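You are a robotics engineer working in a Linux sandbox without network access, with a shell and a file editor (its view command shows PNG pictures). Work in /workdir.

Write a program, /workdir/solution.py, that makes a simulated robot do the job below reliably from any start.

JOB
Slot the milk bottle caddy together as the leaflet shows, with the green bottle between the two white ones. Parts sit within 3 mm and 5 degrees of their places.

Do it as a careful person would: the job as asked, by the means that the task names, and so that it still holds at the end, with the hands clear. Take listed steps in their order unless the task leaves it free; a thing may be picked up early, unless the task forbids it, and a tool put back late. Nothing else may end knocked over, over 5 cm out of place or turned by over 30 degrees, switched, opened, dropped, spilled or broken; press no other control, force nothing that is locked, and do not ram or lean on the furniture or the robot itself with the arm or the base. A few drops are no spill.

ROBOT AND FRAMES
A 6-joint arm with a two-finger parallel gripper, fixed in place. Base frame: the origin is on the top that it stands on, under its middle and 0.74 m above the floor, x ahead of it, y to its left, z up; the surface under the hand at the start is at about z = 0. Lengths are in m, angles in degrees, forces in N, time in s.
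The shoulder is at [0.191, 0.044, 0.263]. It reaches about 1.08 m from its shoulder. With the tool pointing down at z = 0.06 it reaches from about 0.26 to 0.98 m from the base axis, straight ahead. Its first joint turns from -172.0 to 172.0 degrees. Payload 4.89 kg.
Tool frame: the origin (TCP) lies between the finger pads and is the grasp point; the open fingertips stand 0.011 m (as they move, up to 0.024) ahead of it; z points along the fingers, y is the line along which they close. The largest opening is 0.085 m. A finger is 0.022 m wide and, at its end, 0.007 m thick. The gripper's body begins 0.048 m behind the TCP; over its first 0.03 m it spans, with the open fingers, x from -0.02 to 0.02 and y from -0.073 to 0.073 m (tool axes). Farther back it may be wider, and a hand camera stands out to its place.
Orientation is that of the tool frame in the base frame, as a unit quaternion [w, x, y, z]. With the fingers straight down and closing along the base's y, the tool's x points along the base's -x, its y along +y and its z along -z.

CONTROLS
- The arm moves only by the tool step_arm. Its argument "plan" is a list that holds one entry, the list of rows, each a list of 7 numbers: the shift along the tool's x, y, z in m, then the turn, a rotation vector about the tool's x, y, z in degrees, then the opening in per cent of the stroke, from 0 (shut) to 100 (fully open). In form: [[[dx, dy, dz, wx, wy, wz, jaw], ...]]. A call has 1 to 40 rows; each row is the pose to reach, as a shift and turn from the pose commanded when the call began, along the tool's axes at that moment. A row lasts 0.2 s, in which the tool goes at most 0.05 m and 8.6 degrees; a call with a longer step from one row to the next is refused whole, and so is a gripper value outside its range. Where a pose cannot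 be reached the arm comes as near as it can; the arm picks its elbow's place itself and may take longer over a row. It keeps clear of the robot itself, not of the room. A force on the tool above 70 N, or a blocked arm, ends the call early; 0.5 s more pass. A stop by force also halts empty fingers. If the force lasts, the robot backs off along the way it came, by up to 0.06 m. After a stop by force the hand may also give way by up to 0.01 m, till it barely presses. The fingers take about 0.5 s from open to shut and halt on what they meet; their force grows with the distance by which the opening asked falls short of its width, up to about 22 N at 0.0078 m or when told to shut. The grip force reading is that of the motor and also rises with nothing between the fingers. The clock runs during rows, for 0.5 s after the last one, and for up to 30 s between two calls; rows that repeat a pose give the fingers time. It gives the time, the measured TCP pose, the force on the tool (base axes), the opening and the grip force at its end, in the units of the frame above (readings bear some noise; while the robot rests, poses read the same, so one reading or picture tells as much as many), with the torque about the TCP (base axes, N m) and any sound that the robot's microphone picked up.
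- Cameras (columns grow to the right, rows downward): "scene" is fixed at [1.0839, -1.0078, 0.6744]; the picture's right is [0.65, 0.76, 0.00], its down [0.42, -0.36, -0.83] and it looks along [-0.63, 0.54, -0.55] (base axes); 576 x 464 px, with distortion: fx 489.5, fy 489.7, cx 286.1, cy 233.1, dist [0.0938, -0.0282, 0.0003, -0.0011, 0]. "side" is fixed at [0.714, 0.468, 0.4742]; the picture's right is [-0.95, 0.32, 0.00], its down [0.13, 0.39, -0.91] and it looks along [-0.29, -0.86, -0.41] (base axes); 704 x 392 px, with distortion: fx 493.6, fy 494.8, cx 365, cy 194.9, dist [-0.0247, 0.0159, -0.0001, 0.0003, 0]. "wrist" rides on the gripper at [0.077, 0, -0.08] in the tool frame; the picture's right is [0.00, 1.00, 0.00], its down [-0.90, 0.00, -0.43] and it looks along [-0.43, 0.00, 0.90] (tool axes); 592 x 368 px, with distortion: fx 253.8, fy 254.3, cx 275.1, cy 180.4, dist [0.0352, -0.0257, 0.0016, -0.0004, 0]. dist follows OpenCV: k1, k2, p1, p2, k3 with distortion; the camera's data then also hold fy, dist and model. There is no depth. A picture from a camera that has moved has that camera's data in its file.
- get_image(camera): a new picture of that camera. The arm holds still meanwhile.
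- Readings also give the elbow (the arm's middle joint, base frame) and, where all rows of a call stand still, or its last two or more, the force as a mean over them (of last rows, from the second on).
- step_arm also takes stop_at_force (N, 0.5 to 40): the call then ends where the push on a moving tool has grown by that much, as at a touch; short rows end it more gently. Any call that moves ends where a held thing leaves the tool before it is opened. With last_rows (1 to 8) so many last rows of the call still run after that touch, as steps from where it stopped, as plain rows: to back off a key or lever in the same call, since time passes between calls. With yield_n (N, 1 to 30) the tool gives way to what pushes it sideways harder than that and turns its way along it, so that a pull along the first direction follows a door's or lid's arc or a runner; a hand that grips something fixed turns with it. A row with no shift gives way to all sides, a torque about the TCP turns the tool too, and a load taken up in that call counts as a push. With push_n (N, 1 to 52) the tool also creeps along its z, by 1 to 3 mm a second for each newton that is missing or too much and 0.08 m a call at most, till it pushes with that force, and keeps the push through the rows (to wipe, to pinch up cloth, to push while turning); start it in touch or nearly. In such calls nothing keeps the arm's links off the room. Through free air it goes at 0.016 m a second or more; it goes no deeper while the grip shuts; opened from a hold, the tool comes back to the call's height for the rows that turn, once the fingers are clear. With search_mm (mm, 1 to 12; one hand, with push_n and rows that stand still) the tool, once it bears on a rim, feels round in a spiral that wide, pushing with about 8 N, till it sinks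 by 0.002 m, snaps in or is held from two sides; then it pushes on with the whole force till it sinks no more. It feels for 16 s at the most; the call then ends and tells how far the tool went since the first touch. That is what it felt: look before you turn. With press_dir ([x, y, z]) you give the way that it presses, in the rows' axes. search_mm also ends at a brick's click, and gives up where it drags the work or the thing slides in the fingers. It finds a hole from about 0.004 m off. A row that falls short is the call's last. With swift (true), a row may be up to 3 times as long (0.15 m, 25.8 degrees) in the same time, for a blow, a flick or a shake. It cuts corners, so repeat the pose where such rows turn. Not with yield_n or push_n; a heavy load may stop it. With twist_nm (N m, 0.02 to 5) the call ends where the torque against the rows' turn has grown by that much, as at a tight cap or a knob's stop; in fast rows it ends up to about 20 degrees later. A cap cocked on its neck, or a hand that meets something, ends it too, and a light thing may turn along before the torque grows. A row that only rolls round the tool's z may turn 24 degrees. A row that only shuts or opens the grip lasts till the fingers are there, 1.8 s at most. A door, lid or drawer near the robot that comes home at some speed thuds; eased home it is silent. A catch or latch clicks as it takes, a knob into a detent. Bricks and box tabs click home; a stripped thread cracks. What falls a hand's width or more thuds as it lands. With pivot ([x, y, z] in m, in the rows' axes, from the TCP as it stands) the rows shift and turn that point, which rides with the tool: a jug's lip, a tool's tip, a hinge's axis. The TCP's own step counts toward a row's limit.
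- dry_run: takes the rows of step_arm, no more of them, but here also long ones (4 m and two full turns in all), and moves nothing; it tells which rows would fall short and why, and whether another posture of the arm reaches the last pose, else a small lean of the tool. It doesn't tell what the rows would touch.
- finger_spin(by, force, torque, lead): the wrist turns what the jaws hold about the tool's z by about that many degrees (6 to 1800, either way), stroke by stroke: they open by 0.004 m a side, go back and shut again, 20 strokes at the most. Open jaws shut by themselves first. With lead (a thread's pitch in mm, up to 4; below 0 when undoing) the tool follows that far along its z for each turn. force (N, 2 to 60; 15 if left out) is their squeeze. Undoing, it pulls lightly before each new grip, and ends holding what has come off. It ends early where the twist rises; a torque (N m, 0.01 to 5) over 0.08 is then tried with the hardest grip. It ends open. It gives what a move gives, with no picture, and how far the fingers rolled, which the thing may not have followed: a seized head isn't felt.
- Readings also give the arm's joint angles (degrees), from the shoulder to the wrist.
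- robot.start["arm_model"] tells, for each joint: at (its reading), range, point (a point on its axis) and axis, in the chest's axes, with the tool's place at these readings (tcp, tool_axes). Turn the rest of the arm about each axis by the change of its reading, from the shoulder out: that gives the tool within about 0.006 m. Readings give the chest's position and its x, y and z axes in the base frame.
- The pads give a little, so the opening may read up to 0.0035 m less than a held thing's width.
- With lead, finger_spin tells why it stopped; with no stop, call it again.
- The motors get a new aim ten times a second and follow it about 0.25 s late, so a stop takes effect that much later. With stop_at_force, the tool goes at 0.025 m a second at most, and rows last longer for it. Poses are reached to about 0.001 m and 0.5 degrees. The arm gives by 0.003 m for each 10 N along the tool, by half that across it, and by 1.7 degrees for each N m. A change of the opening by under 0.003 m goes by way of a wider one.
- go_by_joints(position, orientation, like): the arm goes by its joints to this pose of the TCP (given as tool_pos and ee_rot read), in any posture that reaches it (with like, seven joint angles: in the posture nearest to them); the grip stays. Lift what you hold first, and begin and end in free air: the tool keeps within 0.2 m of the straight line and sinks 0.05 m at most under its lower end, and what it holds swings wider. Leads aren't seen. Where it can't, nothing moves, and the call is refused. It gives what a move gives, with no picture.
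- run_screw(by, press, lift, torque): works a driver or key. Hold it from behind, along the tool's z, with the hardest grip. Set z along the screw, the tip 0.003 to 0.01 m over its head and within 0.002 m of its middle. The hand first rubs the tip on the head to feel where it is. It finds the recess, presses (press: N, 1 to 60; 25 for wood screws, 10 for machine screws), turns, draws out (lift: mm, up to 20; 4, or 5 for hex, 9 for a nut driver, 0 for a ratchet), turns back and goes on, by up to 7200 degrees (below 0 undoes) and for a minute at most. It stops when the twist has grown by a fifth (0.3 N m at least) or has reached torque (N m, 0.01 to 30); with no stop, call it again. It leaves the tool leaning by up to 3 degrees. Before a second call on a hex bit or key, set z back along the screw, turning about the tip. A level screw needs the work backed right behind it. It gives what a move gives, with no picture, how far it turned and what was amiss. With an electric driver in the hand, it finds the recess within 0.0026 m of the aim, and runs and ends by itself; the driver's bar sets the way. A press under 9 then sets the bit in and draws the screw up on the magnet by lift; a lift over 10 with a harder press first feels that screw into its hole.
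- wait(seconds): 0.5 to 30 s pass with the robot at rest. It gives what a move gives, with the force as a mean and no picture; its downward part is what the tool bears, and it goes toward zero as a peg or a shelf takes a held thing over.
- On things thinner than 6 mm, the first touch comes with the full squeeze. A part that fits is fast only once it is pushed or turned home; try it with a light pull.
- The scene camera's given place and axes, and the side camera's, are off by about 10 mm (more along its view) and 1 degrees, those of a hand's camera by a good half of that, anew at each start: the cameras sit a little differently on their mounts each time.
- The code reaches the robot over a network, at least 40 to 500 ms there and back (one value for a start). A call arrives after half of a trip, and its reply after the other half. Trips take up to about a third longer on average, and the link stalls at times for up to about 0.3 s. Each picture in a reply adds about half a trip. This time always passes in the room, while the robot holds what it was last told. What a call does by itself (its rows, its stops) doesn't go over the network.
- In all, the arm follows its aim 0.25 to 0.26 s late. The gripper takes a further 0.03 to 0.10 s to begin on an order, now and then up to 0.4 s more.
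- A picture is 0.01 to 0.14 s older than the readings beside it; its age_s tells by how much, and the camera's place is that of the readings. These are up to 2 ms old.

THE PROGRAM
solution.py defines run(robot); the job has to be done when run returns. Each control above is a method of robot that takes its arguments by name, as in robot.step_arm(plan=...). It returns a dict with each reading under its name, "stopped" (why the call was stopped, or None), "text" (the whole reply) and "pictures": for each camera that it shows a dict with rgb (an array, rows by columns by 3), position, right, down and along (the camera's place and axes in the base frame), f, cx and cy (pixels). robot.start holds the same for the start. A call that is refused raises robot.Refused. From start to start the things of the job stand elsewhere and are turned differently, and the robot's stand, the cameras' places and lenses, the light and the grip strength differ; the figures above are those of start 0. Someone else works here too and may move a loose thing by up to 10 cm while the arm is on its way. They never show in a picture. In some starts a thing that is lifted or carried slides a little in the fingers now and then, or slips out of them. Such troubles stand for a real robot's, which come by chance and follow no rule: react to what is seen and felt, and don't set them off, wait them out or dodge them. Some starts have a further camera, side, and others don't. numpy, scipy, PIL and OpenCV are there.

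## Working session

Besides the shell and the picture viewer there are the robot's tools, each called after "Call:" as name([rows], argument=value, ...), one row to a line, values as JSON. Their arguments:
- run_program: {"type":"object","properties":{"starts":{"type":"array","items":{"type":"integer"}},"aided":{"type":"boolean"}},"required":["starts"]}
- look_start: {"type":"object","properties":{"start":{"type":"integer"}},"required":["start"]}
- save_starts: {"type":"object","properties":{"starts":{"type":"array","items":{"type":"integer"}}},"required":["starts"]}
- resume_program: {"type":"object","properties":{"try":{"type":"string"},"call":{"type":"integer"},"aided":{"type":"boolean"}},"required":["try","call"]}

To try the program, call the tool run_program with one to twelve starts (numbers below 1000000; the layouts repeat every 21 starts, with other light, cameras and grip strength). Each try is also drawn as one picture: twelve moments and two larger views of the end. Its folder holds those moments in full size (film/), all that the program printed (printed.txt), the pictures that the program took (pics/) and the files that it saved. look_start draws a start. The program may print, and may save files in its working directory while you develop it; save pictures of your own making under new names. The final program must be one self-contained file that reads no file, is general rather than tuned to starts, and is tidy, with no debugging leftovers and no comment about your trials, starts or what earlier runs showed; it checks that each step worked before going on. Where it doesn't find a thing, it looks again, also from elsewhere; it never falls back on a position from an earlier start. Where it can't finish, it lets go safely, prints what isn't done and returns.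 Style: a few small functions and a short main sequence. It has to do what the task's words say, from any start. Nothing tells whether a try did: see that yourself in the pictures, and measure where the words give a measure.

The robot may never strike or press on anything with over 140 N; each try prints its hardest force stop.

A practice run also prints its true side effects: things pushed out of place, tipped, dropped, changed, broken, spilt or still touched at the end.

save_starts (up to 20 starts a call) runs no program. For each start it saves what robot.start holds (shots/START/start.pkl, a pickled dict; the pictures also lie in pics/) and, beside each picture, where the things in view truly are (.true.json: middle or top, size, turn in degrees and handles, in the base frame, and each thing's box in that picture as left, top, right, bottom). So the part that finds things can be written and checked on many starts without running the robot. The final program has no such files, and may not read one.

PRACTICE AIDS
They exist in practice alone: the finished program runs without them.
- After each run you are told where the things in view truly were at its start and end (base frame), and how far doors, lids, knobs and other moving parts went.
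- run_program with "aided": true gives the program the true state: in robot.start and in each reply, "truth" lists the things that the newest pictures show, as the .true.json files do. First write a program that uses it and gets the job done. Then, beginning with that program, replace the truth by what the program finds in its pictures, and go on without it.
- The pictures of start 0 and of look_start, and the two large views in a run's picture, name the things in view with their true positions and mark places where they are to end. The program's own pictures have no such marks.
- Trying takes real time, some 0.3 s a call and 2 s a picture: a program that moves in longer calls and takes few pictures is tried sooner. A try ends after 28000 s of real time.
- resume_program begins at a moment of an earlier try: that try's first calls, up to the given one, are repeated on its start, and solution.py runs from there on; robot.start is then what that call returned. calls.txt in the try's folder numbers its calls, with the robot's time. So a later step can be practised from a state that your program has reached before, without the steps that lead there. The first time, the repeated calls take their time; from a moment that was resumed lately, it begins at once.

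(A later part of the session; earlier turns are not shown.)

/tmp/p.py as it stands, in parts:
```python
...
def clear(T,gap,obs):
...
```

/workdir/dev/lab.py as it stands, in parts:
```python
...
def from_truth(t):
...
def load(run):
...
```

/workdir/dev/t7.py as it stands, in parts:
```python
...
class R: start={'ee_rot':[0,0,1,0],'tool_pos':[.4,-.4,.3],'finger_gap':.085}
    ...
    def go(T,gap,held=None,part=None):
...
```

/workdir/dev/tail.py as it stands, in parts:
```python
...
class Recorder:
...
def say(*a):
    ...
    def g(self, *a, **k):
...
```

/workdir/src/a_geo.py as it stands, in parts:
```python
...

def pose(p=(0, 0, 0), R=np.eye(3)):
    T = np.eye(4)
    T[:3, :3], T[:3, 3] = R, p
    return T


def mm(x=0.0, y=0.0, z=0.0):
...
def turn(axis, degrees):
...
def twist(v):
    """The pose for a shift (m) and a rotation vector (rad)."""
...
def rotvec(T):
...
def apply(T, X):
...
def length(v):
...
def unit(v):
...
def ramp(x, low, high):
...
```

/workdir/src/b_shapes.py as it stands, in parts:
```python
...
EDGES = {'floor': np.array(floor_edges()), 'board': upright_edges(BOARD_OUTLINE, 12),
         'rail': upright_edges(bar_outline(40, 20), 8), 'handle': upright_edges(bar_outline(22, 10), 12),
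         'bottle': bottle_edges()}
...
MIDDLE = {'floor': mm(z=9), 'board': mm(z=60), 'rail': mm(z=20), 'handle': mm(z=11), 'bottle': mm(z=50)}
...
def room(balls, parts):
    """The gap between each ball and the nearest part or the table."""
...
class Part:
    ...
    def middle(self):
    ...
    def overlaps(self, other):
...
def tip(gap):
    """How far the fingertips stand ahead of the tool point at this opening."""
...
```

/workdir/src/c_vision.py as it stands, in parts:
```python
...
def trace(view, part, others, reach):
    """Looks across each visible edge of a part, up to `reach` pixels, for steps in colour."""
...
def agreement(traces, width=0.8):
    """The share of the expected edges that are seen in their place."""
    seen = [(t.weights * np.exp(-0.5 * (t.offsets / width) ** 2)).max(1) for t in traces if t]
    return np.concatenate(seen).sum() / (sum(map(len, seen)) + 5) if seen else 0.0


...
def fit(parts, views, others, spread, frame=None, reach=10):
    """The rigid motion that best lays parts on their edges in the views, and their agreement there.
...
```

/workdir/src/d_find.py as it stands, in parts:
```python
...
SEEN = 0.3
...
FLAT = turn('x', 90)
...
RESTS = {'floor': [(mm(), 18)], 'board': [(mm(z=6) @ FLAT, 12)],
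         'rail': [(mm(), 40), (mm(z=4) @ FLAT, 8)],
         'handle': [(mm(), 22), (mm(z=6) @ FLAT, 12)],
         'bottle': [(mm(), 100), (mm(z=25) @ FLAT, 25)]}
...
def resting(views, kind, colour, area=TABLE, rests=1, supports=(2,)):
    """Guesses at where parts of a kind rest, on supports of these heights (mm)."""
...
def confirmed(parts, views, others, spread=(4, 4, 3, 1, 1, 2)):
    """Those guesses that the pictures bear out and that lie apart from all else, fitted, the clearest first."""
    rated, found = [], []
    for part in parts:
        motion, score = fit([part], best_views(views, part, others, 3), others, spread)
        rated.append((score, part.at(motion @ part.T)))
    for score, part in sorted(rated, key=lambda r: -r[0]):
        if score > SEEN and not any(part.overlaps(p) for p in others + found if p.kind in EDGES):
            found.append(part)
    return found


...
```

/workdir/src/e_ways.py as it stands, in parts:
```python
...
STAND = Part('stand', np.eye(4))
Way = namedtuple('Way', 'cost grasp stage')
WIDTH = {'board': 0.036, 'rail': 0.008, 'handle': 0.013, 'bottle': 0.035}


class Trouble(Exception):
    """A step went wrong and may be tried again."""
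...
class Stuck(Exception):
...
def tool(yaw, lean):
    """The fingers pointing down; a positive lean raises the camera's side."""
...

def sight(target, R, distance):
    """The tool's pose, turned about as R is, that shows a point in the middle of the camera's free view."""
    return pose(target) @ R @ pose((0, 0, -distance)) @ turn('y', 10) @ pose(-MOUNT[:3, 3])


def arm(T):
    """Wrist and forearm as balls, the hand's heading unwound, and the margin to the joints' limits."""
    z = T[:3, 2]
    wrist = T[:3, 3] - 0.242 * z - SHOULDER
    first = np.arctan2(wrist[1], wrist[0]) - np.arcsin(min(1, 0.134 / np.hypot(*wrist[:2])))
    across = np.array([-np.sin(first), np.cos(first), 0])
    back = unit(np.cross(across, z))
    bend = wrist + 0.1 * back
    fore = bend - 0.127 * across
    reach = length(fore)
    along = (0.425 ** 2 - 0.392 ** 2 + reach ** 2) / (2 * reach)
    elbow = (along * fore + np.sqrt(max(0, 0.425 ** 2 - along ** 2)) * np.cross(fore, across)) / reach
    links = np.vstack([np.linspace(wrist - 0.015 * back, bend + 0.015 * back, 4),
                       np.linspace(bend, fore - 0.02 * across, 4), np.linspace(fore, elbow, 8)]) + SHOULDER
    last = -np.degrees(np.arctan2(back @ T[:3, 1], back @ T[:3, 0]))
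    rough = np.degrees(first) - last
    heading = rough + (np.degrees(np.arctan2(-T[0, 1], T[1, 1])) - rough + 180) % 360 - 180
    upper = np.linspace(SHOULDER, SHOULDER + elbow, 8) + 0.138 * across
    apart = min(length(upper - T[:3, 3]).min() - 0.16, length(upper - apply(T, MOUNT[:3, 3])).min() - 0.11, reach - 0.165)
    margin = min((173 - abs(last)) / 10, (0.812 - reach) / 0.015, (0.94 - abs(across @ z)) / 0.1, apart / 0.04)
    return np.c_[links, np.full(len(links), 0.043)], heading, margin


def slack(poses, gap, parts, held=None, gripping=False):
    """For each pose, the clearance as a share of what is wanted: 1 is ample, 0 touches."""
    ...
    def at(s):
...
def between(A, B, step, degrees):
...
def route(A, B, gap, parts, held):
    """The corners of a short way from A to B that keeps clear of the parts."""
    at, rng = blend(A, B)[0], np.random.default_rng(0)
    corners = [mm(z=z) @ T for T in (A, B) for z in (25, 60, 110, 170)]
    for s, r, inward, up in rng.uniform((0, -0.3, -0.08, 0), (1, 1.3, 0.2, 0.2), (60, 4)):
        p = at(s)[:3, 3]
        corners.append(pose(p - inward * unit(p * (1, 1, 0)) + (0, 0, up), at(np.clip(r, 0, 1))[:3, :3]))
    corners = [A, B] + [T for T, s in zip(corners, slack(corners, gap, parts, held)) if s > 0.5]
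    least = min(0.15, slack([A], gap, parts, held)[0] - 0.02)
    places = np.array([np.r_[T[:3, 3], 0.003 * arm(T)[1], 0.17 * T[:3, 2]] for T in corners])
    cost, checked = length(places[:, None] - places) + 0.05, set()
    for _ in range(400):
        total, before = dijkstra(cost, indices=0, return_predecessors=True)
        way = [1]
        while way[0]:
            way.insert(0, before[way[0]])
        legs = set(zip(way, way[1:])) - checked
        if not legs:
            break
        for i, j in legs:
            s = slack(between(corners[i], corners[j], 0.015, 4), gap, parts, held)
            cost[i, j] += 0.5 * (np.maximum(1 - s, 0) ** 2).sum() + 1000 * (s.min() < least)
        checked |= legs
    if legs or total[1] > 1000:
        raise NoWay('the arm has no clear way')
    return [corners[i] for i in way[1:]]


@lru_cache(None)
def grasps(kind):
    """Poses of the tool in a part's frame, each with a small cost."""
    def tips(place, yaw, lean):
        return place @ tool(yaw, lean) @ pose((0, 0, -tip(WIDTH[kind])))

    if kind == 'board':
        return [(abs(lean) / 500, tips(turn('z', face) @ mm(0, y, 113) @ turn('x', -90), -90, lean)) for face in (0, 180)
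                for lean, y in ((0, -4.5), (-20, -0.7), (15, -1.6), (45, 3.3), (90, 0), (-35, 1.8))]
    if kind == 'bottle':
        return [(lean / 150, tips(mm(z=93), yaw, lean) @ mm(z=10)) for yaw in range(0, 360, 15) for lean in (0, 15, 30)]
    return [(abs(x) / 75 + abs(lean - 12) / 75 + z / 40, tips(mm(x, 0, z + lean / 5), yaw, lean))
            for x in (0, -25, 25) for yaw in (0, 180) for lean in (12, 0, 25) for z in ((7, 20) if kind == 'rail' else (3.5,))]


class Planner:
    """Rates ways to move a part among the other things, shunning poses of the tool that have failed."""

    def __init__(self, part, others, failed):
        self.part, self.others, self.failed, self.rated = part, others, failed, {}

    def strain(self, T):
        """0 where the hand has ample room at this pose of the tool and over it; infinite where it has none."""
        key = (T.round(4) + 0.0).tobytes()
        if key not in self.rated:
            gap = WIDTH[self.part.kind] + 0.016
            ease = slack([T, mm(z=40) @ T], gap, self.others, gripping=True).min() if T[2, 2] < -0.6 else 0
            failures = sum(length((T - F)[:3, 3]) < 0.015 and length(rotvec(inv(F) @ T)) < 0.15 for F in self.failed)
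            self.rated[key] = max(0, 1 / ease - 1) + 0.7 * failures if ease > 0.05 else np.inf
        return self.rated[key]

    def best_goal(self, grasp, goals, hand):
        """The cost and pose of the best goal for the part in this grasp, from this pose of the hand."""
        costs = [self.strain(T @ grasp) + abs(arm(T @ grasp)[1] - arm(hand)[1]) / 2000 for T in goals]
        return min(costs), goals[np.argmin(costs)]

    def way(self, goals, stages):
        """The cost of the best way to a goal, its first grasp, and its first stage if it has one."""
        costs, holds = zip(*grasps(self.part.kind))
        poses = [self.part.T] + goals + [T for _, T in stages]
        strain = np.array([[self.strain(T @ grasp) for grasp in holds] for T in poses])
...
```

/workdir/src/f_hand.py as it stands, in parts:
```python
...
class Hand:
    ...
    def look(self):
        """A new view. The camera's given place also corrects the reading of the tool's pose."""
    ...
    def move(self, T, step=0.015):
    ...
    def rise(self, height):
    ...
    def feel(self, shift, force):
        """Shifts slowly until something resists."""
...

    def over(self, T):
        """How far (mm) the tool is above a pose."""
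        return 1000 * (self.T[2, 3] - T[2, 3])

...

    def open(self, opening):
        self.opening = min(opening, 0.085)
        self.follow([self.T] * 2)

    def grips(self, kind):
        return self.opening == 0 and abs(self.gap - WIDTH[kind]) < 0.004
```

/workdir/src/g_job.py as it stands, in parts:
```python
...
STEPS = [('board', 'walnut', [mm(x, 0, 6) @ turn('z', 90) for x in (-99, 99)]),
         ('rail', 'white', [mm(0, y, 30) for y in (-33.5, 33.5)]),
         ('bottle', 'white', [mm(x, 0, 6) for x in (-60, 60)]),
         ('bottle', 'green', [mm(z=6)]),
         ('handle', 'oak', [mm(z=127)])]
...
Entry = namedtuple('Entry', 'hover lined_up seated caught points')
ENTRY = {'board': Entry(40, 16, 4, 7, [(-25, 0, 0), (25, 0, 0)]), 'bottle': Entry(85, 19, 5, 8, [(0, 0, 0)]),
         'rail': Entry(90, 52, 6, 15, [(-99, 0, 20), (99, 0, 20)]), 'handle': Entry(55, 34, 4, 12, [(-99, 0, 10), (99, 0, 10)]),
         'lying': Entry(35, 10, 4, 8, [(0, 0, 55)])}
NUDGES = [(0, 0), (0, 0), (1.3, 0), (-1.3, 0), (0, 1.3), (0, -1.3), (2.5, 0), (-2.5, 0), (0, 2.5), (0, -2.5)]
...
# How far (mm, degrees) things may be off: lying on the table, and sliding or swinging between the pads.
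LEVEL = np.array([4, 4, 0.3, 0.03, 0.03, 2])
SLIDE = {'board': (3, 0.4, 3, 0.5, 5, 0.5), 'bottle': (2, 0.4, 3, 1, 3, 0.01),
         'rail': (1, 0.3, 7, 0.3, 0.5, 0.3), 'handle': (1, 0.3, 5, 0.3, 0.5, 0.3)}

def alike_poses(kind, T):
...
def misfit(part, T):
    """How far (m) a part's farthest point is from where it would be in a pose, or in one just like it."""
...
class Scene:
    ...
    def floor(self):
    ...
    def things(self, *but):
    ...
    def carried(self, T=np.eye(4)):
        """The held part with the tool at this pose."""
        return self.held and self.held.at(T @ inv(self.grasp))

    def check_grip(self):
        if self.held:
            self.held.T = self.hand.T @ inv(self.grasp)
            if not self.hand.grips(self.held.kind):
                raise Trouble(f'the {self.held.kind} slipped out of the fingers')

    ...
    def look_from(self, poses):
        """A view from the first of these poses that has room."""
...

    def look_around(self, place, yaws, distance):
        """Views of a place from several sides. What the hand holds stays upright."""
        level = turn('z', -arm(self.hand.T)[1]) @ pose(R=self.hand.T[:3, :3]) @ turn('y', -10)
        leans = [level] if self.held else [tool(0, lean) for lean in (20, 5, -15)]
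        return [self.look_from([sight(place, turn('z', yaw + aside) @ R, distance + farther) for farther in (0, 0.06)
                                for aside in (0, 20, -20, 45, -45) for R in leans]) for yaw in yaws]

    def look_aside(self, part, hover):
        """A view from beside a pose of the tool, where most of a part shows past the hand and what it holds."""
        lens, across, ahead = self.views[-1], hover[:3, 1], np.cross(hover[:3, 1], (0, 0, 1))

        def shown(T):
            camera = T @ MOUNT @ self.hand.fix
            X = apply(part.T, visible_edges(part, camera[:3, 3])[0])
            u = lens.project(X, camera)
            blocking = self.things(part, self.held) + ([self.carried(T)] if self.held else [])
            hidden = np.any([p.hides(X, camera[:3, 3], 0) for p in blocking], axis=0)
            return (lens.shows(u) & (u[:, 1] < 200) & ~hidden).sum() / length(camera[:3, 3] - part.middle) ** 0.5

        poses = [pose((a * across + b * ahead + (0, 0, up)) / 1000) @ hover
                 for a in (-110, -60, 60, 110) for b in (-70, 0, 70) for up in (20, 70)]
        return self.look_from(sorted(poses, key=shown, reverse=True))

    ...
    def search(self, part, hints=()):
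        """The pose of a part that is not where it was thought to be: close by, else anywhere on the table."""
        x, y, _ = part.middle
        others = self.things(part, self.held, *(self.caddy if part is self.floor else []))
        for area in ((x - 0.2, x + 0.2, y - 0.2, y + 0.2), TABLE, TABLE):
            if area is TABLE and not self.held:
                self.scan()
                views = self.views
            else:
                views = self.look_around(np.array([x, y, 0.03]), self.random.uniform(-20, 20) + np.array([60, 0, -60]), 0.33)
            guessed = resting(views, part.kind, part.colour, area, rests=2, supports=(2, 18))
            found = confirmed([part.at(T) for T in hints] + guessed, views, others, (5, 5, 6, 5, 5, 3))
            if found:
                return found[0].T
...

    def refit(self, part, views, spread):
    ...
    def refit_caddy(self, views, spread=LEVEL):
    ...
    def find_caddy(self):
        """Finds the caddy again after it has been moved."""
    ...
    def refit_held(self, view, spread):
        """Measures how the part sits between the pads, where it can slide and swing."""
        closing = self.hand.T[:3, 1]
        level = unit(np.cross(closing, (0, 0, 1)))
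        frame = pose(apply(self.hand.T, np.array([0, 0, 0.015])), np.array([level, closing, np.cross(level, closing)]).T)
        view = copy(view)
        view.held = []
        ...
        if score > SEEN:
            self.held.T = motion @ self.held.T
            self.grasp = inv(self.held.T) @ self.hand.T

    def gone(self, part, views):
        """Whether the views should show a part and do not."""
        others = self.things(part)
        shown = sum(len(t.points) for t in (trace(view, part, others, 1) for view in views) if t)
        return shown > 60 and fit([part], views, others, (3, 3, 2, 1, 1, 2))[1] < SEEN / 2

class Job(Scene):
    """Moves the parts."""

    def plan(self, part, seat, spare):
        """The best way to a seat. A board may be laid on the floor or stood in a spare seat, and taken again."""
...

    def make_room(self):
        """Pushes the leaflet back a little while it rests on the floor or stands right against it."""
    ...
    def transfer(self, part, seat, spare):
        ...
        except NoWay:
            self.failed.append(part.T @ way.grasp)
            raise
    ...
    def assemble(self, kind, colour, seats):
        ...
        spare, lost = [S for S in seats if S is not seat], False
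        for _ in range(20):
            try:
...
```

View /tmp/m1.png

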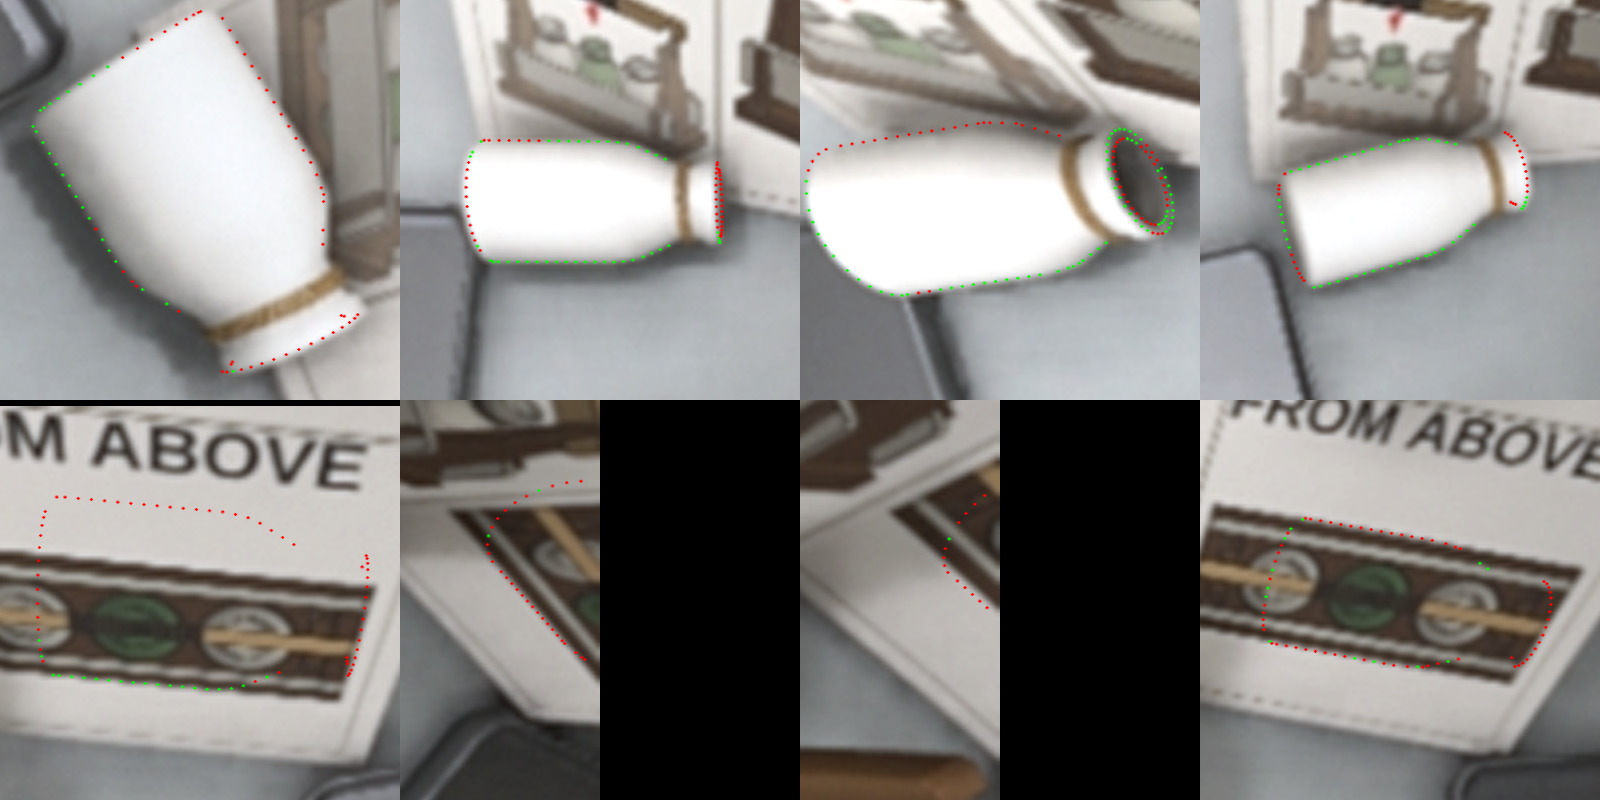

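```bash
cd /workdir && cp -r src /tmp/src_v13 && cat > dev/ed.py <<'EOF'
def sub(f,a,b):
    f='/workdir/src/'+f if '/' not in f else f
    s=open(f).read(); assert s.count(a)==1,(f,a,s.count(a)); open(f,'w').write(s.replace(a,b))
def cut(f,a,b,new):
    f='/workdir/src/'+f if '/' not in f else f
    s=open(f).read(); assert s.count(a)==1,(f,a,s.count(a)); i=s.index(a); j=s.index(b,i) if b else len(s); open(f,'w').write(s[:i]+new+s[j:])
EOF
python3 - <<'EOF'
exec(open('/workdir/dev/ed.py').read())
sub('a_geo.py',"def pose(p=","UP = np.array([0, 0, 1.0])\n\n\ndef pose(p=")
E='e_ways.py'
sub(E,"""Way = namedtuple('Way', 'cost grasp stage')
WIDTH = {'board': 0.036, 'rail': 0.008, 'handle': 0.013, 'bottle': 0.035}
""","""Grasp = namedtuple('Grasp', 'T width cost')
Way = namedtuple('Way', 'cost grasp stage')
""")
sub(E,'''def sight(''','''def away(T):
    """The way that the open hand leaves a part: as near to upward as the pads allow."""
    closing = T[:3, 1]
    return -T[:3, 2] if abs(closing[2]) > 0.9 else unit(UP - closing[2] * closing)


def backed(T, distance):
    return pose(away(T) * distance / 1000) @ T


def sight(''')
sub(E,"np.degrees(np.arctan2(-T[0, 1], T[1, 1]))","np.degrees(np.arctan2(-T[0, 1] - T[1, 0], T[1, 1] - T[0, 0]))")
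sub(E,"(0.812 - reach) / 0.015","(0.816 - reach) / 0.018")
cut(E,"@lru_cache(None)\ndef grasps",None,'''@lru_cache(None)
def grasps(kind):
    """The ways to hold a part, with the tool's pose in the part's frame."""
    def grasp(tips, yaw, lean, width, cost):
        return Grasp(tips @ tool(yaw, lean) @ pose((0, 0, -tip(width / 1000))), width / 1000, cost)

    def flatwise(x, z, thickness, lean):
        """Places for the fingertips, coming at either face, that keep just off what the part lies on."""
        y = 1.5 - thickness / 2 + 11 * np.sin(np.radians(abs(lean) % 90))
        return [turn('z', face) @ mm(x, y, z) @ turn('x', -90) for face in (0, 180)]

    if kind == 'board':
        return [grasp(tips, -90, lean, 36, abs(lean) / 500)
                for lean in (0, -20, 15, 45, 90, -35, 7) for tips in flatwise(0, 113, 12, lean)]
    if kind == 'bottle':
        return [grasp(mm(z=93 + (abs(lean) > 40)) @ tool(yaw, lean) @ mm(z=10) @ inv(tool(yaw, lean)), yaw, lean, 35, abs(lean) / 150)
                for yaw in range(0, 360, 15) for lean in (0, 15, 30, 45, 60, 90, -45, -60)]
    thickness, height, depths = (8, 40, (7, 20)) if kind == 'rail' else (12, 22, (3.5,))
    return [g for x, yaw in product((0, -25, 25), (0, 180)) for g in (
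        *(grasp(mm(x, 0, z + lean / 5), yaw, lean, thickness, (abs(x) + abs(lean - 12)) / 75 + z / 40)
          for lean in (12, 0, 25) for z in depths),
        *(grasp(tips, yaw, lean, height, (abs(x) + abs(lean)) / 75)
          for lean in (0, 12, -12) for tips in flatwise(x, height / 2, thickness, lean)))]


class Planner:
    """Rates ways to move a part among the other things, shunning poses of the tool that have failed."""

    def __init__(self, part, others, failed):
        self.part, self.others, self.failed, self.rated = part, others, failed, {}

    def strain(self, place, grasp):
        """0 where the hand is at ease holding the part in this pose and leaving it; infinite where it has no room."""
        T = place @ grasp.T
        key = (T.round(4) + 0.0).tobytes()
        if key not in self.rated:
            tilt, roll = T[2, 2], abs(T[2, 1])
            usable = tilt < 0.1 and (roll < 0.5 or place[2, 2] < 0.5)
            ease = slack([T, backed(T, 40)], grasp.width + 0.016, self.others, gripping=True).min() if usable else 0
            failures = sum(length((T - F)[:3, 3]) < 0.015 and length(rotvec(inv(F) @ T)) < 0.15 for F in self.failed)
            awkward = 2.5 * ramp(tilt, -0.68, -0.3) + roll + 0.7 * failures
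            self.rated[key] = max(0, 1 / ease - 1) + awkward if ease > 0.05 else np.inf
        return self.rated[key]

    def best_goal(self, grasp, goals, hand):
        """The cost and pose of the best goal for the part in this grasp, from this pose of the hand."""
        costs = [self.strain(T, grasp) + abs(arm(T @ grasp.T)[1] - arm(hand)[1]) / 2000 for T in goals]
        return min(costs), goals[np.argmin(costs)]

    def way(self, goals, stages):
        """The cost of the best way to a goal, its first grasp, and its first stage if it has one."""
        holds, poses = grasps(self.part.kind), [self.part.T] + goals + [T for _, T in stages]
        strain = np.array([[self.strain(T, grasp) for grasp in holds] for T in poses])
        moves = strain[:, None] + strain + [grasp.cost + 1 for grasp in holds]
        extra = [0] * (1 + len(goals)) + [cost for cost, _ in stages]
        total, before = dijkstra(moves.min(-1) + extra, indices=0, return_predecessors=True)
        first = last = 1 + total[1:1 + len(goals)].argmin()
        while before[first] > 0:
            first = before[first]
        return Way(total[last], holds[moves[0, first].argmin()], poses[first] if first > len(goals) else None)
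''')
sub(E,"""        return [grasp(mm(z=93 + (abs(lean) > 40)) @ tool(yaw, lean) @ mm(z=10) @ inv(tool(yaw, lean)), yaw, lean, 35, abs(lean) / 150)
""","""        return [grasp(mm(z=93.5), yaw, lean, 35, abs(lean) / 150, past=10)
""")
sub(E,"""    def grasp(tips, yaw, lean, width, cost):
        return Grasp(tips @ tool(yaw, lean) @ pose((0, 0, -tip(width / 1000))), width / 1000, cost)
""","""    def grasp(tips, yaw, lean, width, cost, past=0):
        return Grasp(tips @ tool(yaw, lean) @ mm(z=past - 1000 * tip(width / 1000)), width / 1000, cost)
""")
F='f_hand.py'
cut(F,"    def over(self","    def open(",'''    def over(self, T, up=UP):
        """How far (mm) the tool is above a pose."""
        return 1000 * (self.T - T)[:3, 3] @ up

    def settle(self, T, points, up=UP):
        """Goes to a pose and trims it until these points, which ride with the tool, are right over their places."""
        self.move(T, 0.008)
        for tolerance in np.linspace(0.0004, 0.0008, 8):
            miss = (apply(T, points) - apply(self.T, points)) @ (np.eye(3) - np.outer(up, up))
            if length(miss).max() < tolerance:
                break
            self.move(T if length(miss - miss.mean(0)).max() > 0.0004 else pose(miss.mean(0)) @ self.T)

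''')
sub(F,"""    def grips(self, kind):
        return self.opening == 0 and abs(self.gap - WIDTH[kind]) < 0.004""","""    def grips(self, grasp):
        return self.opening == 0 and abs(self.gap - grasp.width) < 0.004""")
G='g_job.py'
sub(G,"self.held.at(T @ inv(self.grasp))","self.held.at(T @ inv(self.grasp.T))")
sub(G,"""            self.held.T = self.hand.T @ inv(self.grasp)
            if not self.hand.grips(self.held.kind):""","""            self.held.T = self.hand.T @ inv(self.grasp.T)
            if not self.hand.grips(self.grasp):""")
cut(G,"    def look_around(","        def shown(T)",'''    def look_around(self, place, yaws, distance):
        """Views of a place from several sides. What the hand holds stays upright."""
        level = turn('z', -arm(self.hand.T)[1]) @ pose(R=self.hand.T[:3, :3]) @ turn('y', -10)
        leans = [level] if self.held else [tool(0, lean) for lean in (20, 5, -15)]
        return [self.look_from([sight(place, turn('z', yaw + aside) @ R, distance + farther)
                                for asides in ((0, 20, -20, 45, -45), (80, -80, 120, -120))
                                for farther in (0, 0.06) for aside in asides for R in leans]) for yaw in yaws]

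    def look_aside(self, part, hover):
        """A view from beside a pose of the tool, where most of a part shows past the hand and what it holds."""
        lens, heading = self.views[-1], turn('z', arm(hover)[1])

''')
sub(G,"""        poses = [pose((a * across + b * ahead + (0, 0, up)) / 1000) @ hover
                 for a in (-110, -60, 60, 110) for b in (-70, 0, 70) for up in (20, 70)]
""","""        poses = [heading @ mm(*shift) @ inv(heading) @ hover
                 for shift in product((-70, 0, 70), (-110, -60, 60, 110), (20, 70))]
""")
sub(G,"""        closing = self.hand.T[:3, 1]
        level = unit(np.cross(closing, (0, 0, 1)))
        frame = pose(apply(self.hand.T, np.array([0, 0, 0.015])), np.array([level, closing, np.cross(level, closing)]).T)
""","""        closing, up = self.hand.T[:3, 1], away(self.hand.T)
        frame = pose((self.hand.T @ mm(z=15))[:3, 3], np.array([np.cross(closing, up), closing, up]).T)
""")
sub(G,"self.grasp = inv(self.held.T) @ self.hand.T","self.grasp = self.grasp._replace(T=inv(self.held.T) @ self.hand.T)")
cut(G,"    def plan(self","    def make_room(",'''    def stages(self, part, spare):
        """Poses on the floor in which a part may be put down to be taken in another grasp, with their costs."""
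        if part.kind == 'bottle':
            return []
        if part.kind != 'board':
            return [(0, mm(z=152) @ turn('z', yaw) @ RESTS[part.kind][1][0] @ inv(MIDDLE[part.kind])) for yaw in (0, 180)]
        others = self.things(part, self.floor)
        lying = [(abs(x) / 250, mm(x, 0, 24) @ turn('z', yaw) @ FLAT @ mm(z=-55))
                 for x in (0, -50, 50) for yaw in range(0, 360, 30)]
        return ([(cost, S) for cost, S in lying if room(part.at(self.floor.T @ S).balls, others).min() > 0.015]
                + [(0.5, S) for seat in spare for S in alike_poses('board', seat)])

    def plan(self, part, seat, spare):
        stages = [(cost, self.floor.T @ S) for cost, S in self.stages(part, spare)]
        return Planner(part, self.things(part), self.failed).way(alike_poses(part.kind, self.floor.T @ seat), stages)

    def approach(self, part, grasp):
        """Brings the open hand to a part and measures where the part and its neighbours are."""
        self.hand.open(grasp.width + 0.016)
        hover = backed(part.T @ grasp.T, 45)
        if hover[2, 2] < -0.3:
            views = [self.look_aside(part, hover), self.look_from([hover])]
        else:
            views = self.look_around(part.middle, (30, -30), 0.2)
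        for other in self.loose:
            if other is not part and length(other.middle - part.middle) < 0.2 and self.gone(other, views):
                before, other.T = other.T, self.search(other, [other.T])
                if misfit(other, before) > 0.01:
                    raise Trouble(f'a {other.kind} nearby has been moved')
        if not self.refit(part, views, SHIFT) or agreement([trace(views[1], part, self.things(part), 2)]) < 0.7 * SEEN:
            raise Trouble(f'the {part.kind} is not where it was')
        if length((hover - self.hand.T)[:3, 3]) > 0.01:
            self.go(hover)

    def pick(self, part, grasp):
        self.approach(part, grasp)
        hand, T = self.hand, part.T @ grasp.T
        hand.settle(backed(T, 22 if T[2, 2] < -0.3 else 42), np.array([(0, 0, 0.02)]), away(T))
        hand.feel(pose(away(T) * -hand.over(T, away(T)) / 1000), 4)
        if hand.over(T, away(T)) < 7:
            hand.open(0)
        if not hand.grips(grasp):
            self.failed.append(T)
            raise Trouble(f'the fingers did not get round the {part.kind}')
        offset = inv(hand.T) @ T
        centring = twist(np.r_[offset[:3, 3], rotvec(offset)] * (0, 1, 0, 1, 0, 1))
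        self.held, self.grasp, self.taken_from = part, grasp._replace(T=inv(part.T) @ hand.T @ centring), part.T
        self.refit_held(self.look(), (1.5, 0.3, 0.3, 0.2, 0.3, 0.3))

    def hover_over(self, goals, height):
        """Carries the held part over the best of these poses on the floor, and checks where the floor is."""
        for _ in range(3):
            planner = Planner(self.held, self.things(self.held), self.failed)
            cost, T = planner.best_goal(self.grasp, [self.floor.T @ S for S in goals], self.hand.T)
            if cost == np.inf:
                break
            goal, hover = inv(self.floor.T) @ T, mm(z=height) @ T @ self.grasp.T
            views = [self.look_aside(self.floor, hover), self.look_from([hover])]
            self.refit_held(views[1], SLIDE[self.held.kind])
            if self.refit_caddy(views):
                return goal
            self.find_caddy()
        raise Trouble(f'the {self.held.kind} cannot be brought over its place')

    def lower(self, goal, entry):
        """Lines the held part up and lowers it; where it lands on a rim, tries again a little aside."""
        hand, part = self.hand, self.held
        for attempt, nudge in enumerate(NUDGES):
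            self.move(mm(z=entry.lined_up) @ self.floor.T @ goal @ self.grasp.T, 0.008)
            view = self.look()
            self.refit_held(view, SLIDE[part.kind])
            self.refit_caddy([view], LEVEL / 4)
            T = self.floor.T @ mm(*nudge) @ goal @ self.grasp.T
            hand.settle(mm(z=entry.lined_up) @ T, apply(inv(self.grasp.T), np.divide(entry.points, 1000)))
            hand.feel(mm(z=-hand.over(T) - 7), 8)
            self.check_grip()
            if hand.over(T) < (entry.caught if attempt else entry.seated):
                return
            hand.rise(entry.lined_up - hand.over(T))
        self.failed.append(T)
        raise Trouble(f'the {part.kind} does not go in')

    def release(self):
        """Opens the hand and takes it clear."""
        self.held = None
        self.hand.open(max(self.hand.gap + 0.012, self.hand.opening))
        with suppress(NoWay):
            self.hand.move(backed(self.hand.T, 45), 0.008)

    def place(self, part, goals):
        lying = abs(goals[0][2, 2]) < 0.5
        entry = ENTRY['lying' if lying else part.kind]
        self.move(mm(z=30) @ self.hand.T, 0.008)
        goal = self.hover_over(goals, entry.hover)
        self.lower(goal, entry)
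        part.T = self.floor.T @ goal
        self.release()
        if not lying:
            views = [self.look(), self.look_aside(part, self.hand.T)]
            self.refit_caddy(views)
            part.T = self.floor.T @ goal
            if not self.refit(part, views, (1.5, 1.5, 6, 2, 2, 1)):
                raise Trouble(f'the {part.kind} is not seen in its seat')

    def let_go(self):
        """Frees the hand. What it still holds goes back to where it came from; what it lost is taken to have fallen."""
        if self.held and self.hand.grips(self.grasp):
            T = self.taken_from @ self.grasp.T
            self.go(mm(z=30) @ T)
            self.hand.settle(mm(z=20) @ T, np.zeros((1, 3)))
            self.hand.feel(mm(z=-26), 5)
            self.check_grip()
        elif self.held:
            self.held.T = pose(-UP * room(self.held.balls, []).min()) @ self.held.T
        self.release()

''')
sub(G,"self.failed.append(part.T @ way.grasp)","self.failed.append(part.T @ way.grasp.T)")
sub(G,"LEVEL = np.array([4, 4, 0.3, 0.03, 0.03, 2])\n","LEVEL = np.array([4, 4, 0.3, 0.03, 0.03, 2])\nSHIFT = (3, 3, 2, 1, 1, 2)\n")
sub(G,"fit([part], views, others, (3, 3, 2, 1, 1, 2))","fit([part], views, others, SHIFT)")
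sub(G,"'rail': Entry(90, 52, 6, 15,","'rail': Entry(90, 52, 9, 15,")
sub(G,"'handle': Entry(55, 34, 4, 12,","'handle': Entry(55, 34, 6, 12,")
sub(G,"Entry(35, 10, 4, 8, [(0, 0, 55)])","Entry(35, 10, 4, 12, [(0, 0, 30)])")
D='d_find.py'
sub(D,"""        if score > SEEN and not any(part.overlaps(p) for p in others + found if p.kind in EDGES):""","""        if score > SEEN and not any(part.overlaps(p) for p in others + found if p.kind in EDGES):""")
sub('c_vision.py',"(sum(map(len, seen)) + 5)","(sum(map(len, seen)) + 15)")
EOF
grep -n "grasp\|WIDTH" dev/tail.py dev/t7.py
```

```text
dev/tail.py:72:wrap(Job, 'plan', after=lambda s, r, p, *a: f"{p.kind} cost {r.cost:.2f} g{[i for i, g in enumerate(grasps(p.kind)) if g[1] is r.grasp]} stage {r.stage is not None}")
dev/t7.py:28:                G=w.grasp; goals=[j.floor.T@S for S in alike_poses(kind,seat)] if w.stage is None else [w.stage]
dev/t7.py:30:                r1=go(mm(z=45)@part.T@G,WIDTH[kind]+.016); H=mm(z=30)@part.T@G
dev/t7.py:32:                r2=go(mm(z=35 if ly else ENTRY[kind].hover)@T@G,WIDTH[kind],part.at(inv(G)),part); H=mm(z=45)@T@G; part.T=T
dev/t7.py:33:                gi=[i for i,g in enumerate(grasps(kind)) if g[1] is G][0]
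```

```bash
cd /workdir && python3 - <<'EOF'
exec(open('/workdir/dev/ed.py').read())
sub('g_job.py',"""            guessed = resting(views, part.kind, part.colour, area, rests=2, supports=(2, 18))
""","""            guessed = [p for p in resting(views, part.kind, part.colour, area, rests=2, supports=(2, 18))
                       if room(p.balls, self.leaflets).min() > -0.008 or p.kind == 'floor']
""")
sub('/workdir/dev/tail.py',"if g[1] is r.grasp]}","if g is r.grasp]}")
EOF
cat > dev/t7.py <<'EOF'
exec(open('/workdir/dev/lab.py').read())
import json
class R: start={'ee_rot':[0,0,1,0],'tool_pos':[.4,-.4,.3],'finger_gap':.085}
def layout(s):
    th={}
    for f in glob.glob(f'/workdir/shots/{s}/pics/*.true.json'):
        for t in json.load(open(f))['things']: th[(t['name'],tuple(t['centre']))]=t
    P=[p for p in map(from_truth,th.values()) if p]
    for p in P:
        if p.kind=='leaflet' and s: p.T=p.T@mm(0,-3,-3)@turn('x',6)
    L={3:(.051,-.502,98),9:(.1,-.44,90),10:(.064,-.588,93),13:(.086,-.554,84),19:(.077,-.578,91)}
    if not any(p.kind=='leaflet' for p in P):
        x,y,a=L[s]; p=from_truth(dict(name='caddy leaflet',centre=[x,y,.133],yaw=a,tilt=0)); p.T=p.T@mm(0,-3,-3)@turn('x',6); P.append(p)
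    return P
if __name__=='__main__':
  drop=len(sys.argv)>2; rng=np.random.default_rng(int(sys.argv[2]) if drop else 0); poses=[]
  for s in eval(sys.argv[1]):
    P=layout(s); j=Job(R); j.caddy=[p for p in P if p.kind=='floor']; j.leaflets=[p for p in P if p.kind=='leaflet']; j.loose=[p for p in P if p.kind not in('floor','leaflet')]
    j.blocks=[Part('blocks',p.T) for p in j.loose if p.kind=='rail']; H=sight((.41,-.48,0),tool(0,0),.42); out=[]; t0=time.time()
    def go(T,gap,held=None,part=None):
        global H
        try:
            w=route(H,T,gap,j.things(part),held); m=min(slack(between(a,b,.015,4),gap,j.things(part),held).min() for a,b in zip([H]+w,w))
            poses.append([H]+w)
        except Trouble: w=[]; m=-9
        H=T; return f'{m:.1f}' if m<.4 else ''
    for kind,col,seats in STEPS:
        while seats:
            part=min([p for p in j.loose if (p.kind,p.colour)==(kind,col)],key=lambda p:length(p.middle-j.floor.middle))
            seat = max(seats, key=lambda seat: j.plan(part, seat, [S for S in seats if S is not seat]).cost); spare=[S for S in seats if S is not seat]
            if drop:
                a=part.middle
                while True:
                    c=a+(j.floor.middle-a)*rng.uniform()+rng.normal(size=3)*.06; T=RESTS[kind][-1][0]
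                    part.T=pose(c*(1,1,0))@mm(z=2)@turn('z',rng.uniform(0,360))@pose(-(T@MIDDLE[kind])[:3,3]*(1,1,0))@T
                    if .2<c[0]<.54 and room(part.balls,j.things(part)).min()>0.0005: break
            while True:
                w=j.plan(part,seat,spare)
                if w.cost==np.inf: out.append(f'STUCK {kind} {part.middle[:2].round(2)} {max(Planner(part,j.things(part),[]).strain(part.T,g)<np.inf for g in grasps(kind))}'); part.T=j.floor.T@seat; break
                G=w.grasp; goals=[j.floor.T@S for S in alike_poses(kind,seat)] if w.stage is None else [w.stage]
                pl=Planner(part,j.things(part),[]); a=pl.strain(part.T,G); b,T=pl.best_goal(G,goals,part.T@G.T)
                r1=go(backed(part.T@G.T,45),G.width+.016); H=mm(z=30)@part.T@G.T; l1=np.degrees(np.arccos(-(part.T@G.T)[2,2]))
                ly=abs(T[2,2])<.5
                r2=go(mm(z=35 if ly else ENTRY[kind].hover)@T@G.T,G.width,part.at(inv(G.T)),part); H=mm(z=45)@T@G.T; part.T=T
                out.append(f'{kind[:3]}{"~" if ly else ""} {l1:.0f}>{np.degrees(np.arccos(-H[2,2])):.0f}'+(f' !{r1},{r2}' if r1+r2 else ''))
                if w.stage is None: break
            seats=spare; j.loose.remove(part); j.caddy.append(part)
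    print(s,round(time.time()-t0),'|'.join(out),flush=True)
  if drop: pickle.dump(poses,open(f'/tmp/poses{sys.argv[2]}.pkl','wb'))
EOF
export OMP_NUM_THREADS=1; (timeout 560 python3 dev/t7.py "[1,3,4,5,6,7,8,9,10,19]" > /tmp/o1 2>&1 &  timeout 560 python3 dev/t7.py "[1,3,4,5,6,7,8,9,10,11,12,13]" 1 > /tmp/o2 2>&1; wait); cat /tmp/o1 /tmp/o2 | cut -c1-300
```

```text
1 27 boa~ 0>0|boa 45>45|boa~ 0>0|boa 45>45|rai 12>12|rai 12>12|bot 0>0|bot 0>0|bot 15>15|han 12>12
3 19 boa~ 0>0|boa 45>45|boa~ 0>0|boa 45>45|rai 12>12|rai 12>12|bot 0>0|bot 0>0|bot 30>30|han 12>12
4 21 boa~ 0>0|boa 45>45|boa~ 20>20|boa 45>45|rai 12>12|rai 12>12|bot 0>0|bot 0>0|bot 30>30|han 12>12
5 24 boa~ 0>0|boa 45>45|boa~ 15>15|boa 45>45|rai 12>12|rai 12>12|bot 0>0|bot 0>0|bot 30>30|han 12>12
6 25 boa~ 0>0|boa 45>45|boa~ 15>15|boa 45>45|rai 12>12|rai 12>12|bot 0>0|bot 15>15|bot 30>30|han 12>12
7 24 boa~ 0>0|boa 45>45|boa~ 0>0|boa 45>45|rai 12>12|rai 12>12|bot 0>0|bot 0>0|bot 15>15|han 12>12
8 25 boa~ 20>20|boa 45>45|boa 0>0|boa~ 20>20|boa 45>45|rai 12>12|rai 12>12|bot 0>0|bot 0>0|bot 0>0|han 12>12
9 20 boa~ 20>20|boa 45>45|boa~ 0>0|boa 45>45|rai 12>12|rai 12>12|bot 0>0|bot 0>0|bot 15>15|han 12>12
10 23 boa~ 0>0|boa 45>45|boa~ 0>0|boa 45>45|rai 12>12|rai 12>12|bot 0>0|bot 0>0|bot 30>30|han 12>12
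19 23 boa~ 20>20|boa 45>45|boa~ 0>0 !0.3,|boa 45>45|rai 12>12|rai 12>12|bot 0>0|bot 0>0|bot 30>30|han 12>12
1 28 boa 45>45|boa 45>45|rai~ 0>0|rai 90>25|STUCK rail [ 0.25 -0.16] False|bot 47>45|bot 30>60|bot 45>45|han~ 12>12 !-9.0,0.1|han 90>25
3 28 boa~ 0>0|boa 45>45|boa~ 0>0|boa 45>45|rai~ 0>0|rai 90>12|rai~ 0>0|rai 90>12|bot 30>60|bot 30>60|STUCK bottle [ 0.46 -0.89] False|han~ 0>0|han 90>12
4 31 boa~ 0>0|boa 45>45|boa~ 20>20|boa 45>45|rai~ 0>0|rai 90>25 !-9.0,|rai~ 12>12|rai 90>25 !-9.0,|bot 45>45|bot 45>90|bot 33>60 !0.4,|han~ 0>0|han 90>25 !-9.0,
5 25 boa~ 20>20|boa 45>45|boa~ 0>0|boa 45>45|rai~ 0>0|rai 90>12|rai~ 0>0|rai 90>12|bot 15>90|bot 0>90|bot 45>45|han~ 0>0|han 90>0
6 26 boa 45>45|boa~ 20>20|boa 45>45|rai~ 0>0|rai 90>12|rai~ 0>0|rai 90>12|bot 47>45|STUCK bottle [ 0.41 -0.84] False|bot 33>60|han~ 0>0|han 90>12
7 35 boa~ 35>35|boa 45>45|boa 45>45|rai~ 0>0|rai 90>12|rai~ 0>0|rai 90>12|bot 33>60|bot 45>45|bot 41>60|han~ 12>12|han 90>12
8 36 boa~ 20>20|boa 45>45|boa 0>0|boa~ 20>20|boa 45>45|rai~ 0>0|rai 90>12|rai~ 0>0|rai 90>12|bot 45>45|bot 45>45|bot 52>45|han~ 12>12|han 90>12
9 24 boa 45>45|boa~ 0>0|boa 45>45|rai~ 12>12|rai 90>12|rai~ 0>0|rai 90>12|bot 0>90|STUCK bottle [ 0.45 -0.72] True|bot 45>45|han~ 0>0|han 90>12
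10 29 boa~ 0>0|boa 45>45|boa 45>45|rai~ 0>0|rai 90>25|rai~ 12>12|rai 90>25|bot 45>45|bot 0>90|bot 0>90|han~ 0>0|han 90>12
11 29 boa~ 35>35 !0.3,|boa 45>45|boa~ 0>0|boa 45>45|STUCK rail [ 0.25 -0.17] False|rai~ 0>0|rai 90>12|bot 0>90 !,0.3|bot 47>45 !-9.0,|bot 45>45|han~ 12>12|han 90>12
12 32 boa 45>45|boa~ 0>0|boa 45>45|rai~ 12>12 !,0.1|rai 90>12|rai~ 12>12 !,-1.3|rai 90>12|bot 47>45|bot 15>90|bot 0>90|han~ 0>0|han 90>12
13 23 boa~ 0>0|boa 45>45|boa~ 0>0|boa 45>45|rai~ 12>12|rai 90>12|rai~ 0>0|rai 90>12|bot 0>90|bot 45>45|bot 0>90|han~ 0>0|han 90>12
```

```bash
cd /workdir && cat > /tmp/e2.py <<'EOF'
import sys; sys.argv=['x']; __name__='lib'
exec(open('/workdir/dev/t7.py').read())
P=layout(4); j=Job(R); j.caddy=[p for p in P if p.kind=='floor']; j.leaflets=[p for p in P if p.kind=='leaflet']; j.loose=[p for p in P if p.kind not in('floor','leaflet','board')]
j.caddy+=[Part('board',j.floor.T@S,'walnut') for S in STEPS[0][2]]
part=[p for p in j.loose if p.kind=='rail'][0]; print(j.floor.T.round(2))
for c,S in j.stages(part,[]):
    part.T=j.floor.T@S; w=j.plan(part,STEPS[1][2][0],[]); print(w.cost,w.stage is None)
    if w.stage is not None or w.cost==np.inf: continue
    B=backed(part.T@w.grasp.T,45); print(B.round(2),arm(B)[1:],slack([B],.024,j.things(part)))
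    for yaw in (0,90,180,270):
        A=pose(part.middle+(0,0,.05))@tool(yaw,0)
        print(yaw,round(arm(A)[1]),np.array([arm(T)[2] for T in between(A,B,.015,8)]).round(1))
EOF
python3 /tmp/e2.py
```

```text
[[-0.78  0.63  0.    0.37]
 [-0.63 -0.78  0.   -0.45]
 [ 0.    0.    1.    0.  ]
 [ 0.    0.    0.    1.  ]]
7.9507388433362 False
6.9507388433362 True
[[-0.44 -0.   -0.9   0.41]
 [-0.9   0.    0.44 -0.49]
 [ 0.    1.   -0.    0.16]
 [ 0.    0.    0.    1.  ]] (np.float64(64.0), np.float64(0.1151946359530778)) [0.12]
0 0 [8.2 8.7 9.  9.  8.7 8.4 8.2 8.  7.9 7.3 6.3 5.4 4.5 3.6 2.9 2.2 1.6 1.  0.5 0.1]
90 90 [1.8 2.2 2.7 3.1 3.6 4.1 4.6 4.4 4.2 4.  4.  3.7 2.4 1.2 0.1]
180 -180 [ 6.8  7.2  7.   6.7  6.5  6.3  6.1  5.9  5.7  5.6  5.6  5.6  5.1  4.6  4.2  3.8  3.5  3.2  3.1  3.1  3.1  3.2  3.4  3.6  4.   4.3  4.8  5.2  5.8  5.5  4.5  3.5  2.7  2.   1.4  0.9  0.5  0.2  0.
 -0.  -0.   0.1]
270 -90 [7.5 7.4 7.4 7.4 6.9 6.5 6.2 5.9 5.7 5.6 5.6 5.6 5.7 5.9 6.1 6.4 6.8 7.1 6.2 5.3 4.4 3.6 2.8 2.2 1.6 1.2 0.8 0.5 0.3 0.2 0.1]
```

```bash
cd /workdir && python3 - <<'EOF'
exec(open('/workdir/dev/ed.py').read())
sub('e_ways.py',"""    least = min(0.15, slack([A], gap, parts, held)[0] - 0.02)
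""","""    first, last = slack([A, B], gap, parts, held)
    least = min(0.15, first - 0.02, max(0, last - 0.02))
""")
EOF
cat > dev/drop.py <<'EOF'


# practice fixture: lets go of parts in mid-air so that picking them up again can be tried
DROPS = DROPLIST
_rng = np.random.default_rng(int(time.time()))
_hover = Job.hover_over
def _h(self, goals, height):
    k = self.held.kind
    if k in DROPS and abs(goals[0][2, 2]) > 0.5 and not getattr(self.held, 'dropped', 0):
        DROPS.remove(k); self.held.dropped = 1
        for _ in range(200):
            a, b = self.held.middle, self.floor.middle
            shift = (b - a) * (1, 1, 0) * _rng.uniform(0.1, 0.8) + (*_rng.normal(size=2) * 0.03, _rng.uniform(0.0, 0.04))
            T = pose(self.hand.T[:3, 3] + shift) @ turn('z', _rng.uniform(-30, 30)) @ turn('x', _rng.uniform(-25, 25)) @ pose(R=self.hand.T[:3, :3])
            p = self.carried(T)
            if slack([T], self.hand.gap, self.things(self.held), self.carried())[0] > 0.5 and 0.28 < p.middle[0] < 0.46 and room(p.at(pose(-UP * (room(p.balls, []).min() - 0.01)) @ p.T).balls, [q for q in self.things(self.held) if q.kind != 'blocks']).min() > 0.004: break
        self.go(T); self.hand.open(self.hand.gap + 0.02); self.hand.open(0)
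        say('DROPPED', k); self.check_grip()
    return _hover(self, goals, height)
Job.hover_over = _h
_asm = Job.assemble
def _a(self, kind, colour, seats):
    try:
        return _asm(self, kind, colour, seats)
    except Stuck as e:
        print('STUCK', e); say('STUCK', e); self.let_go()
        self.loose.remove(min((p for p in self.loose if (p.kind, p.colour) == (kind, colour)), key=lambda p: -getattr(p, 'dropped', 0)))
        return seats[1:]
Job.assemble = _a
EOF
cat > build.sh <<'EOF'
#!/bin/sh
cd /workdir
cat src/[a-y]_*.py > solution.py
[ "$1" = dev ] && cat dev/tail.py >> solution.py
[ -n "$2" ] && sed "s/DROPLIST/'$2'.split()/" dev/drop.py >> solution.py
python3 -m py_compile solution.py && wc -l solution.py
EOF
sed -i 's/for _ in range(20):/for _ in range(16):/' src/g_job.py; ./build.sh dev "rail bottle bottle bottle handle"
```

```text
1320 solution.py
```

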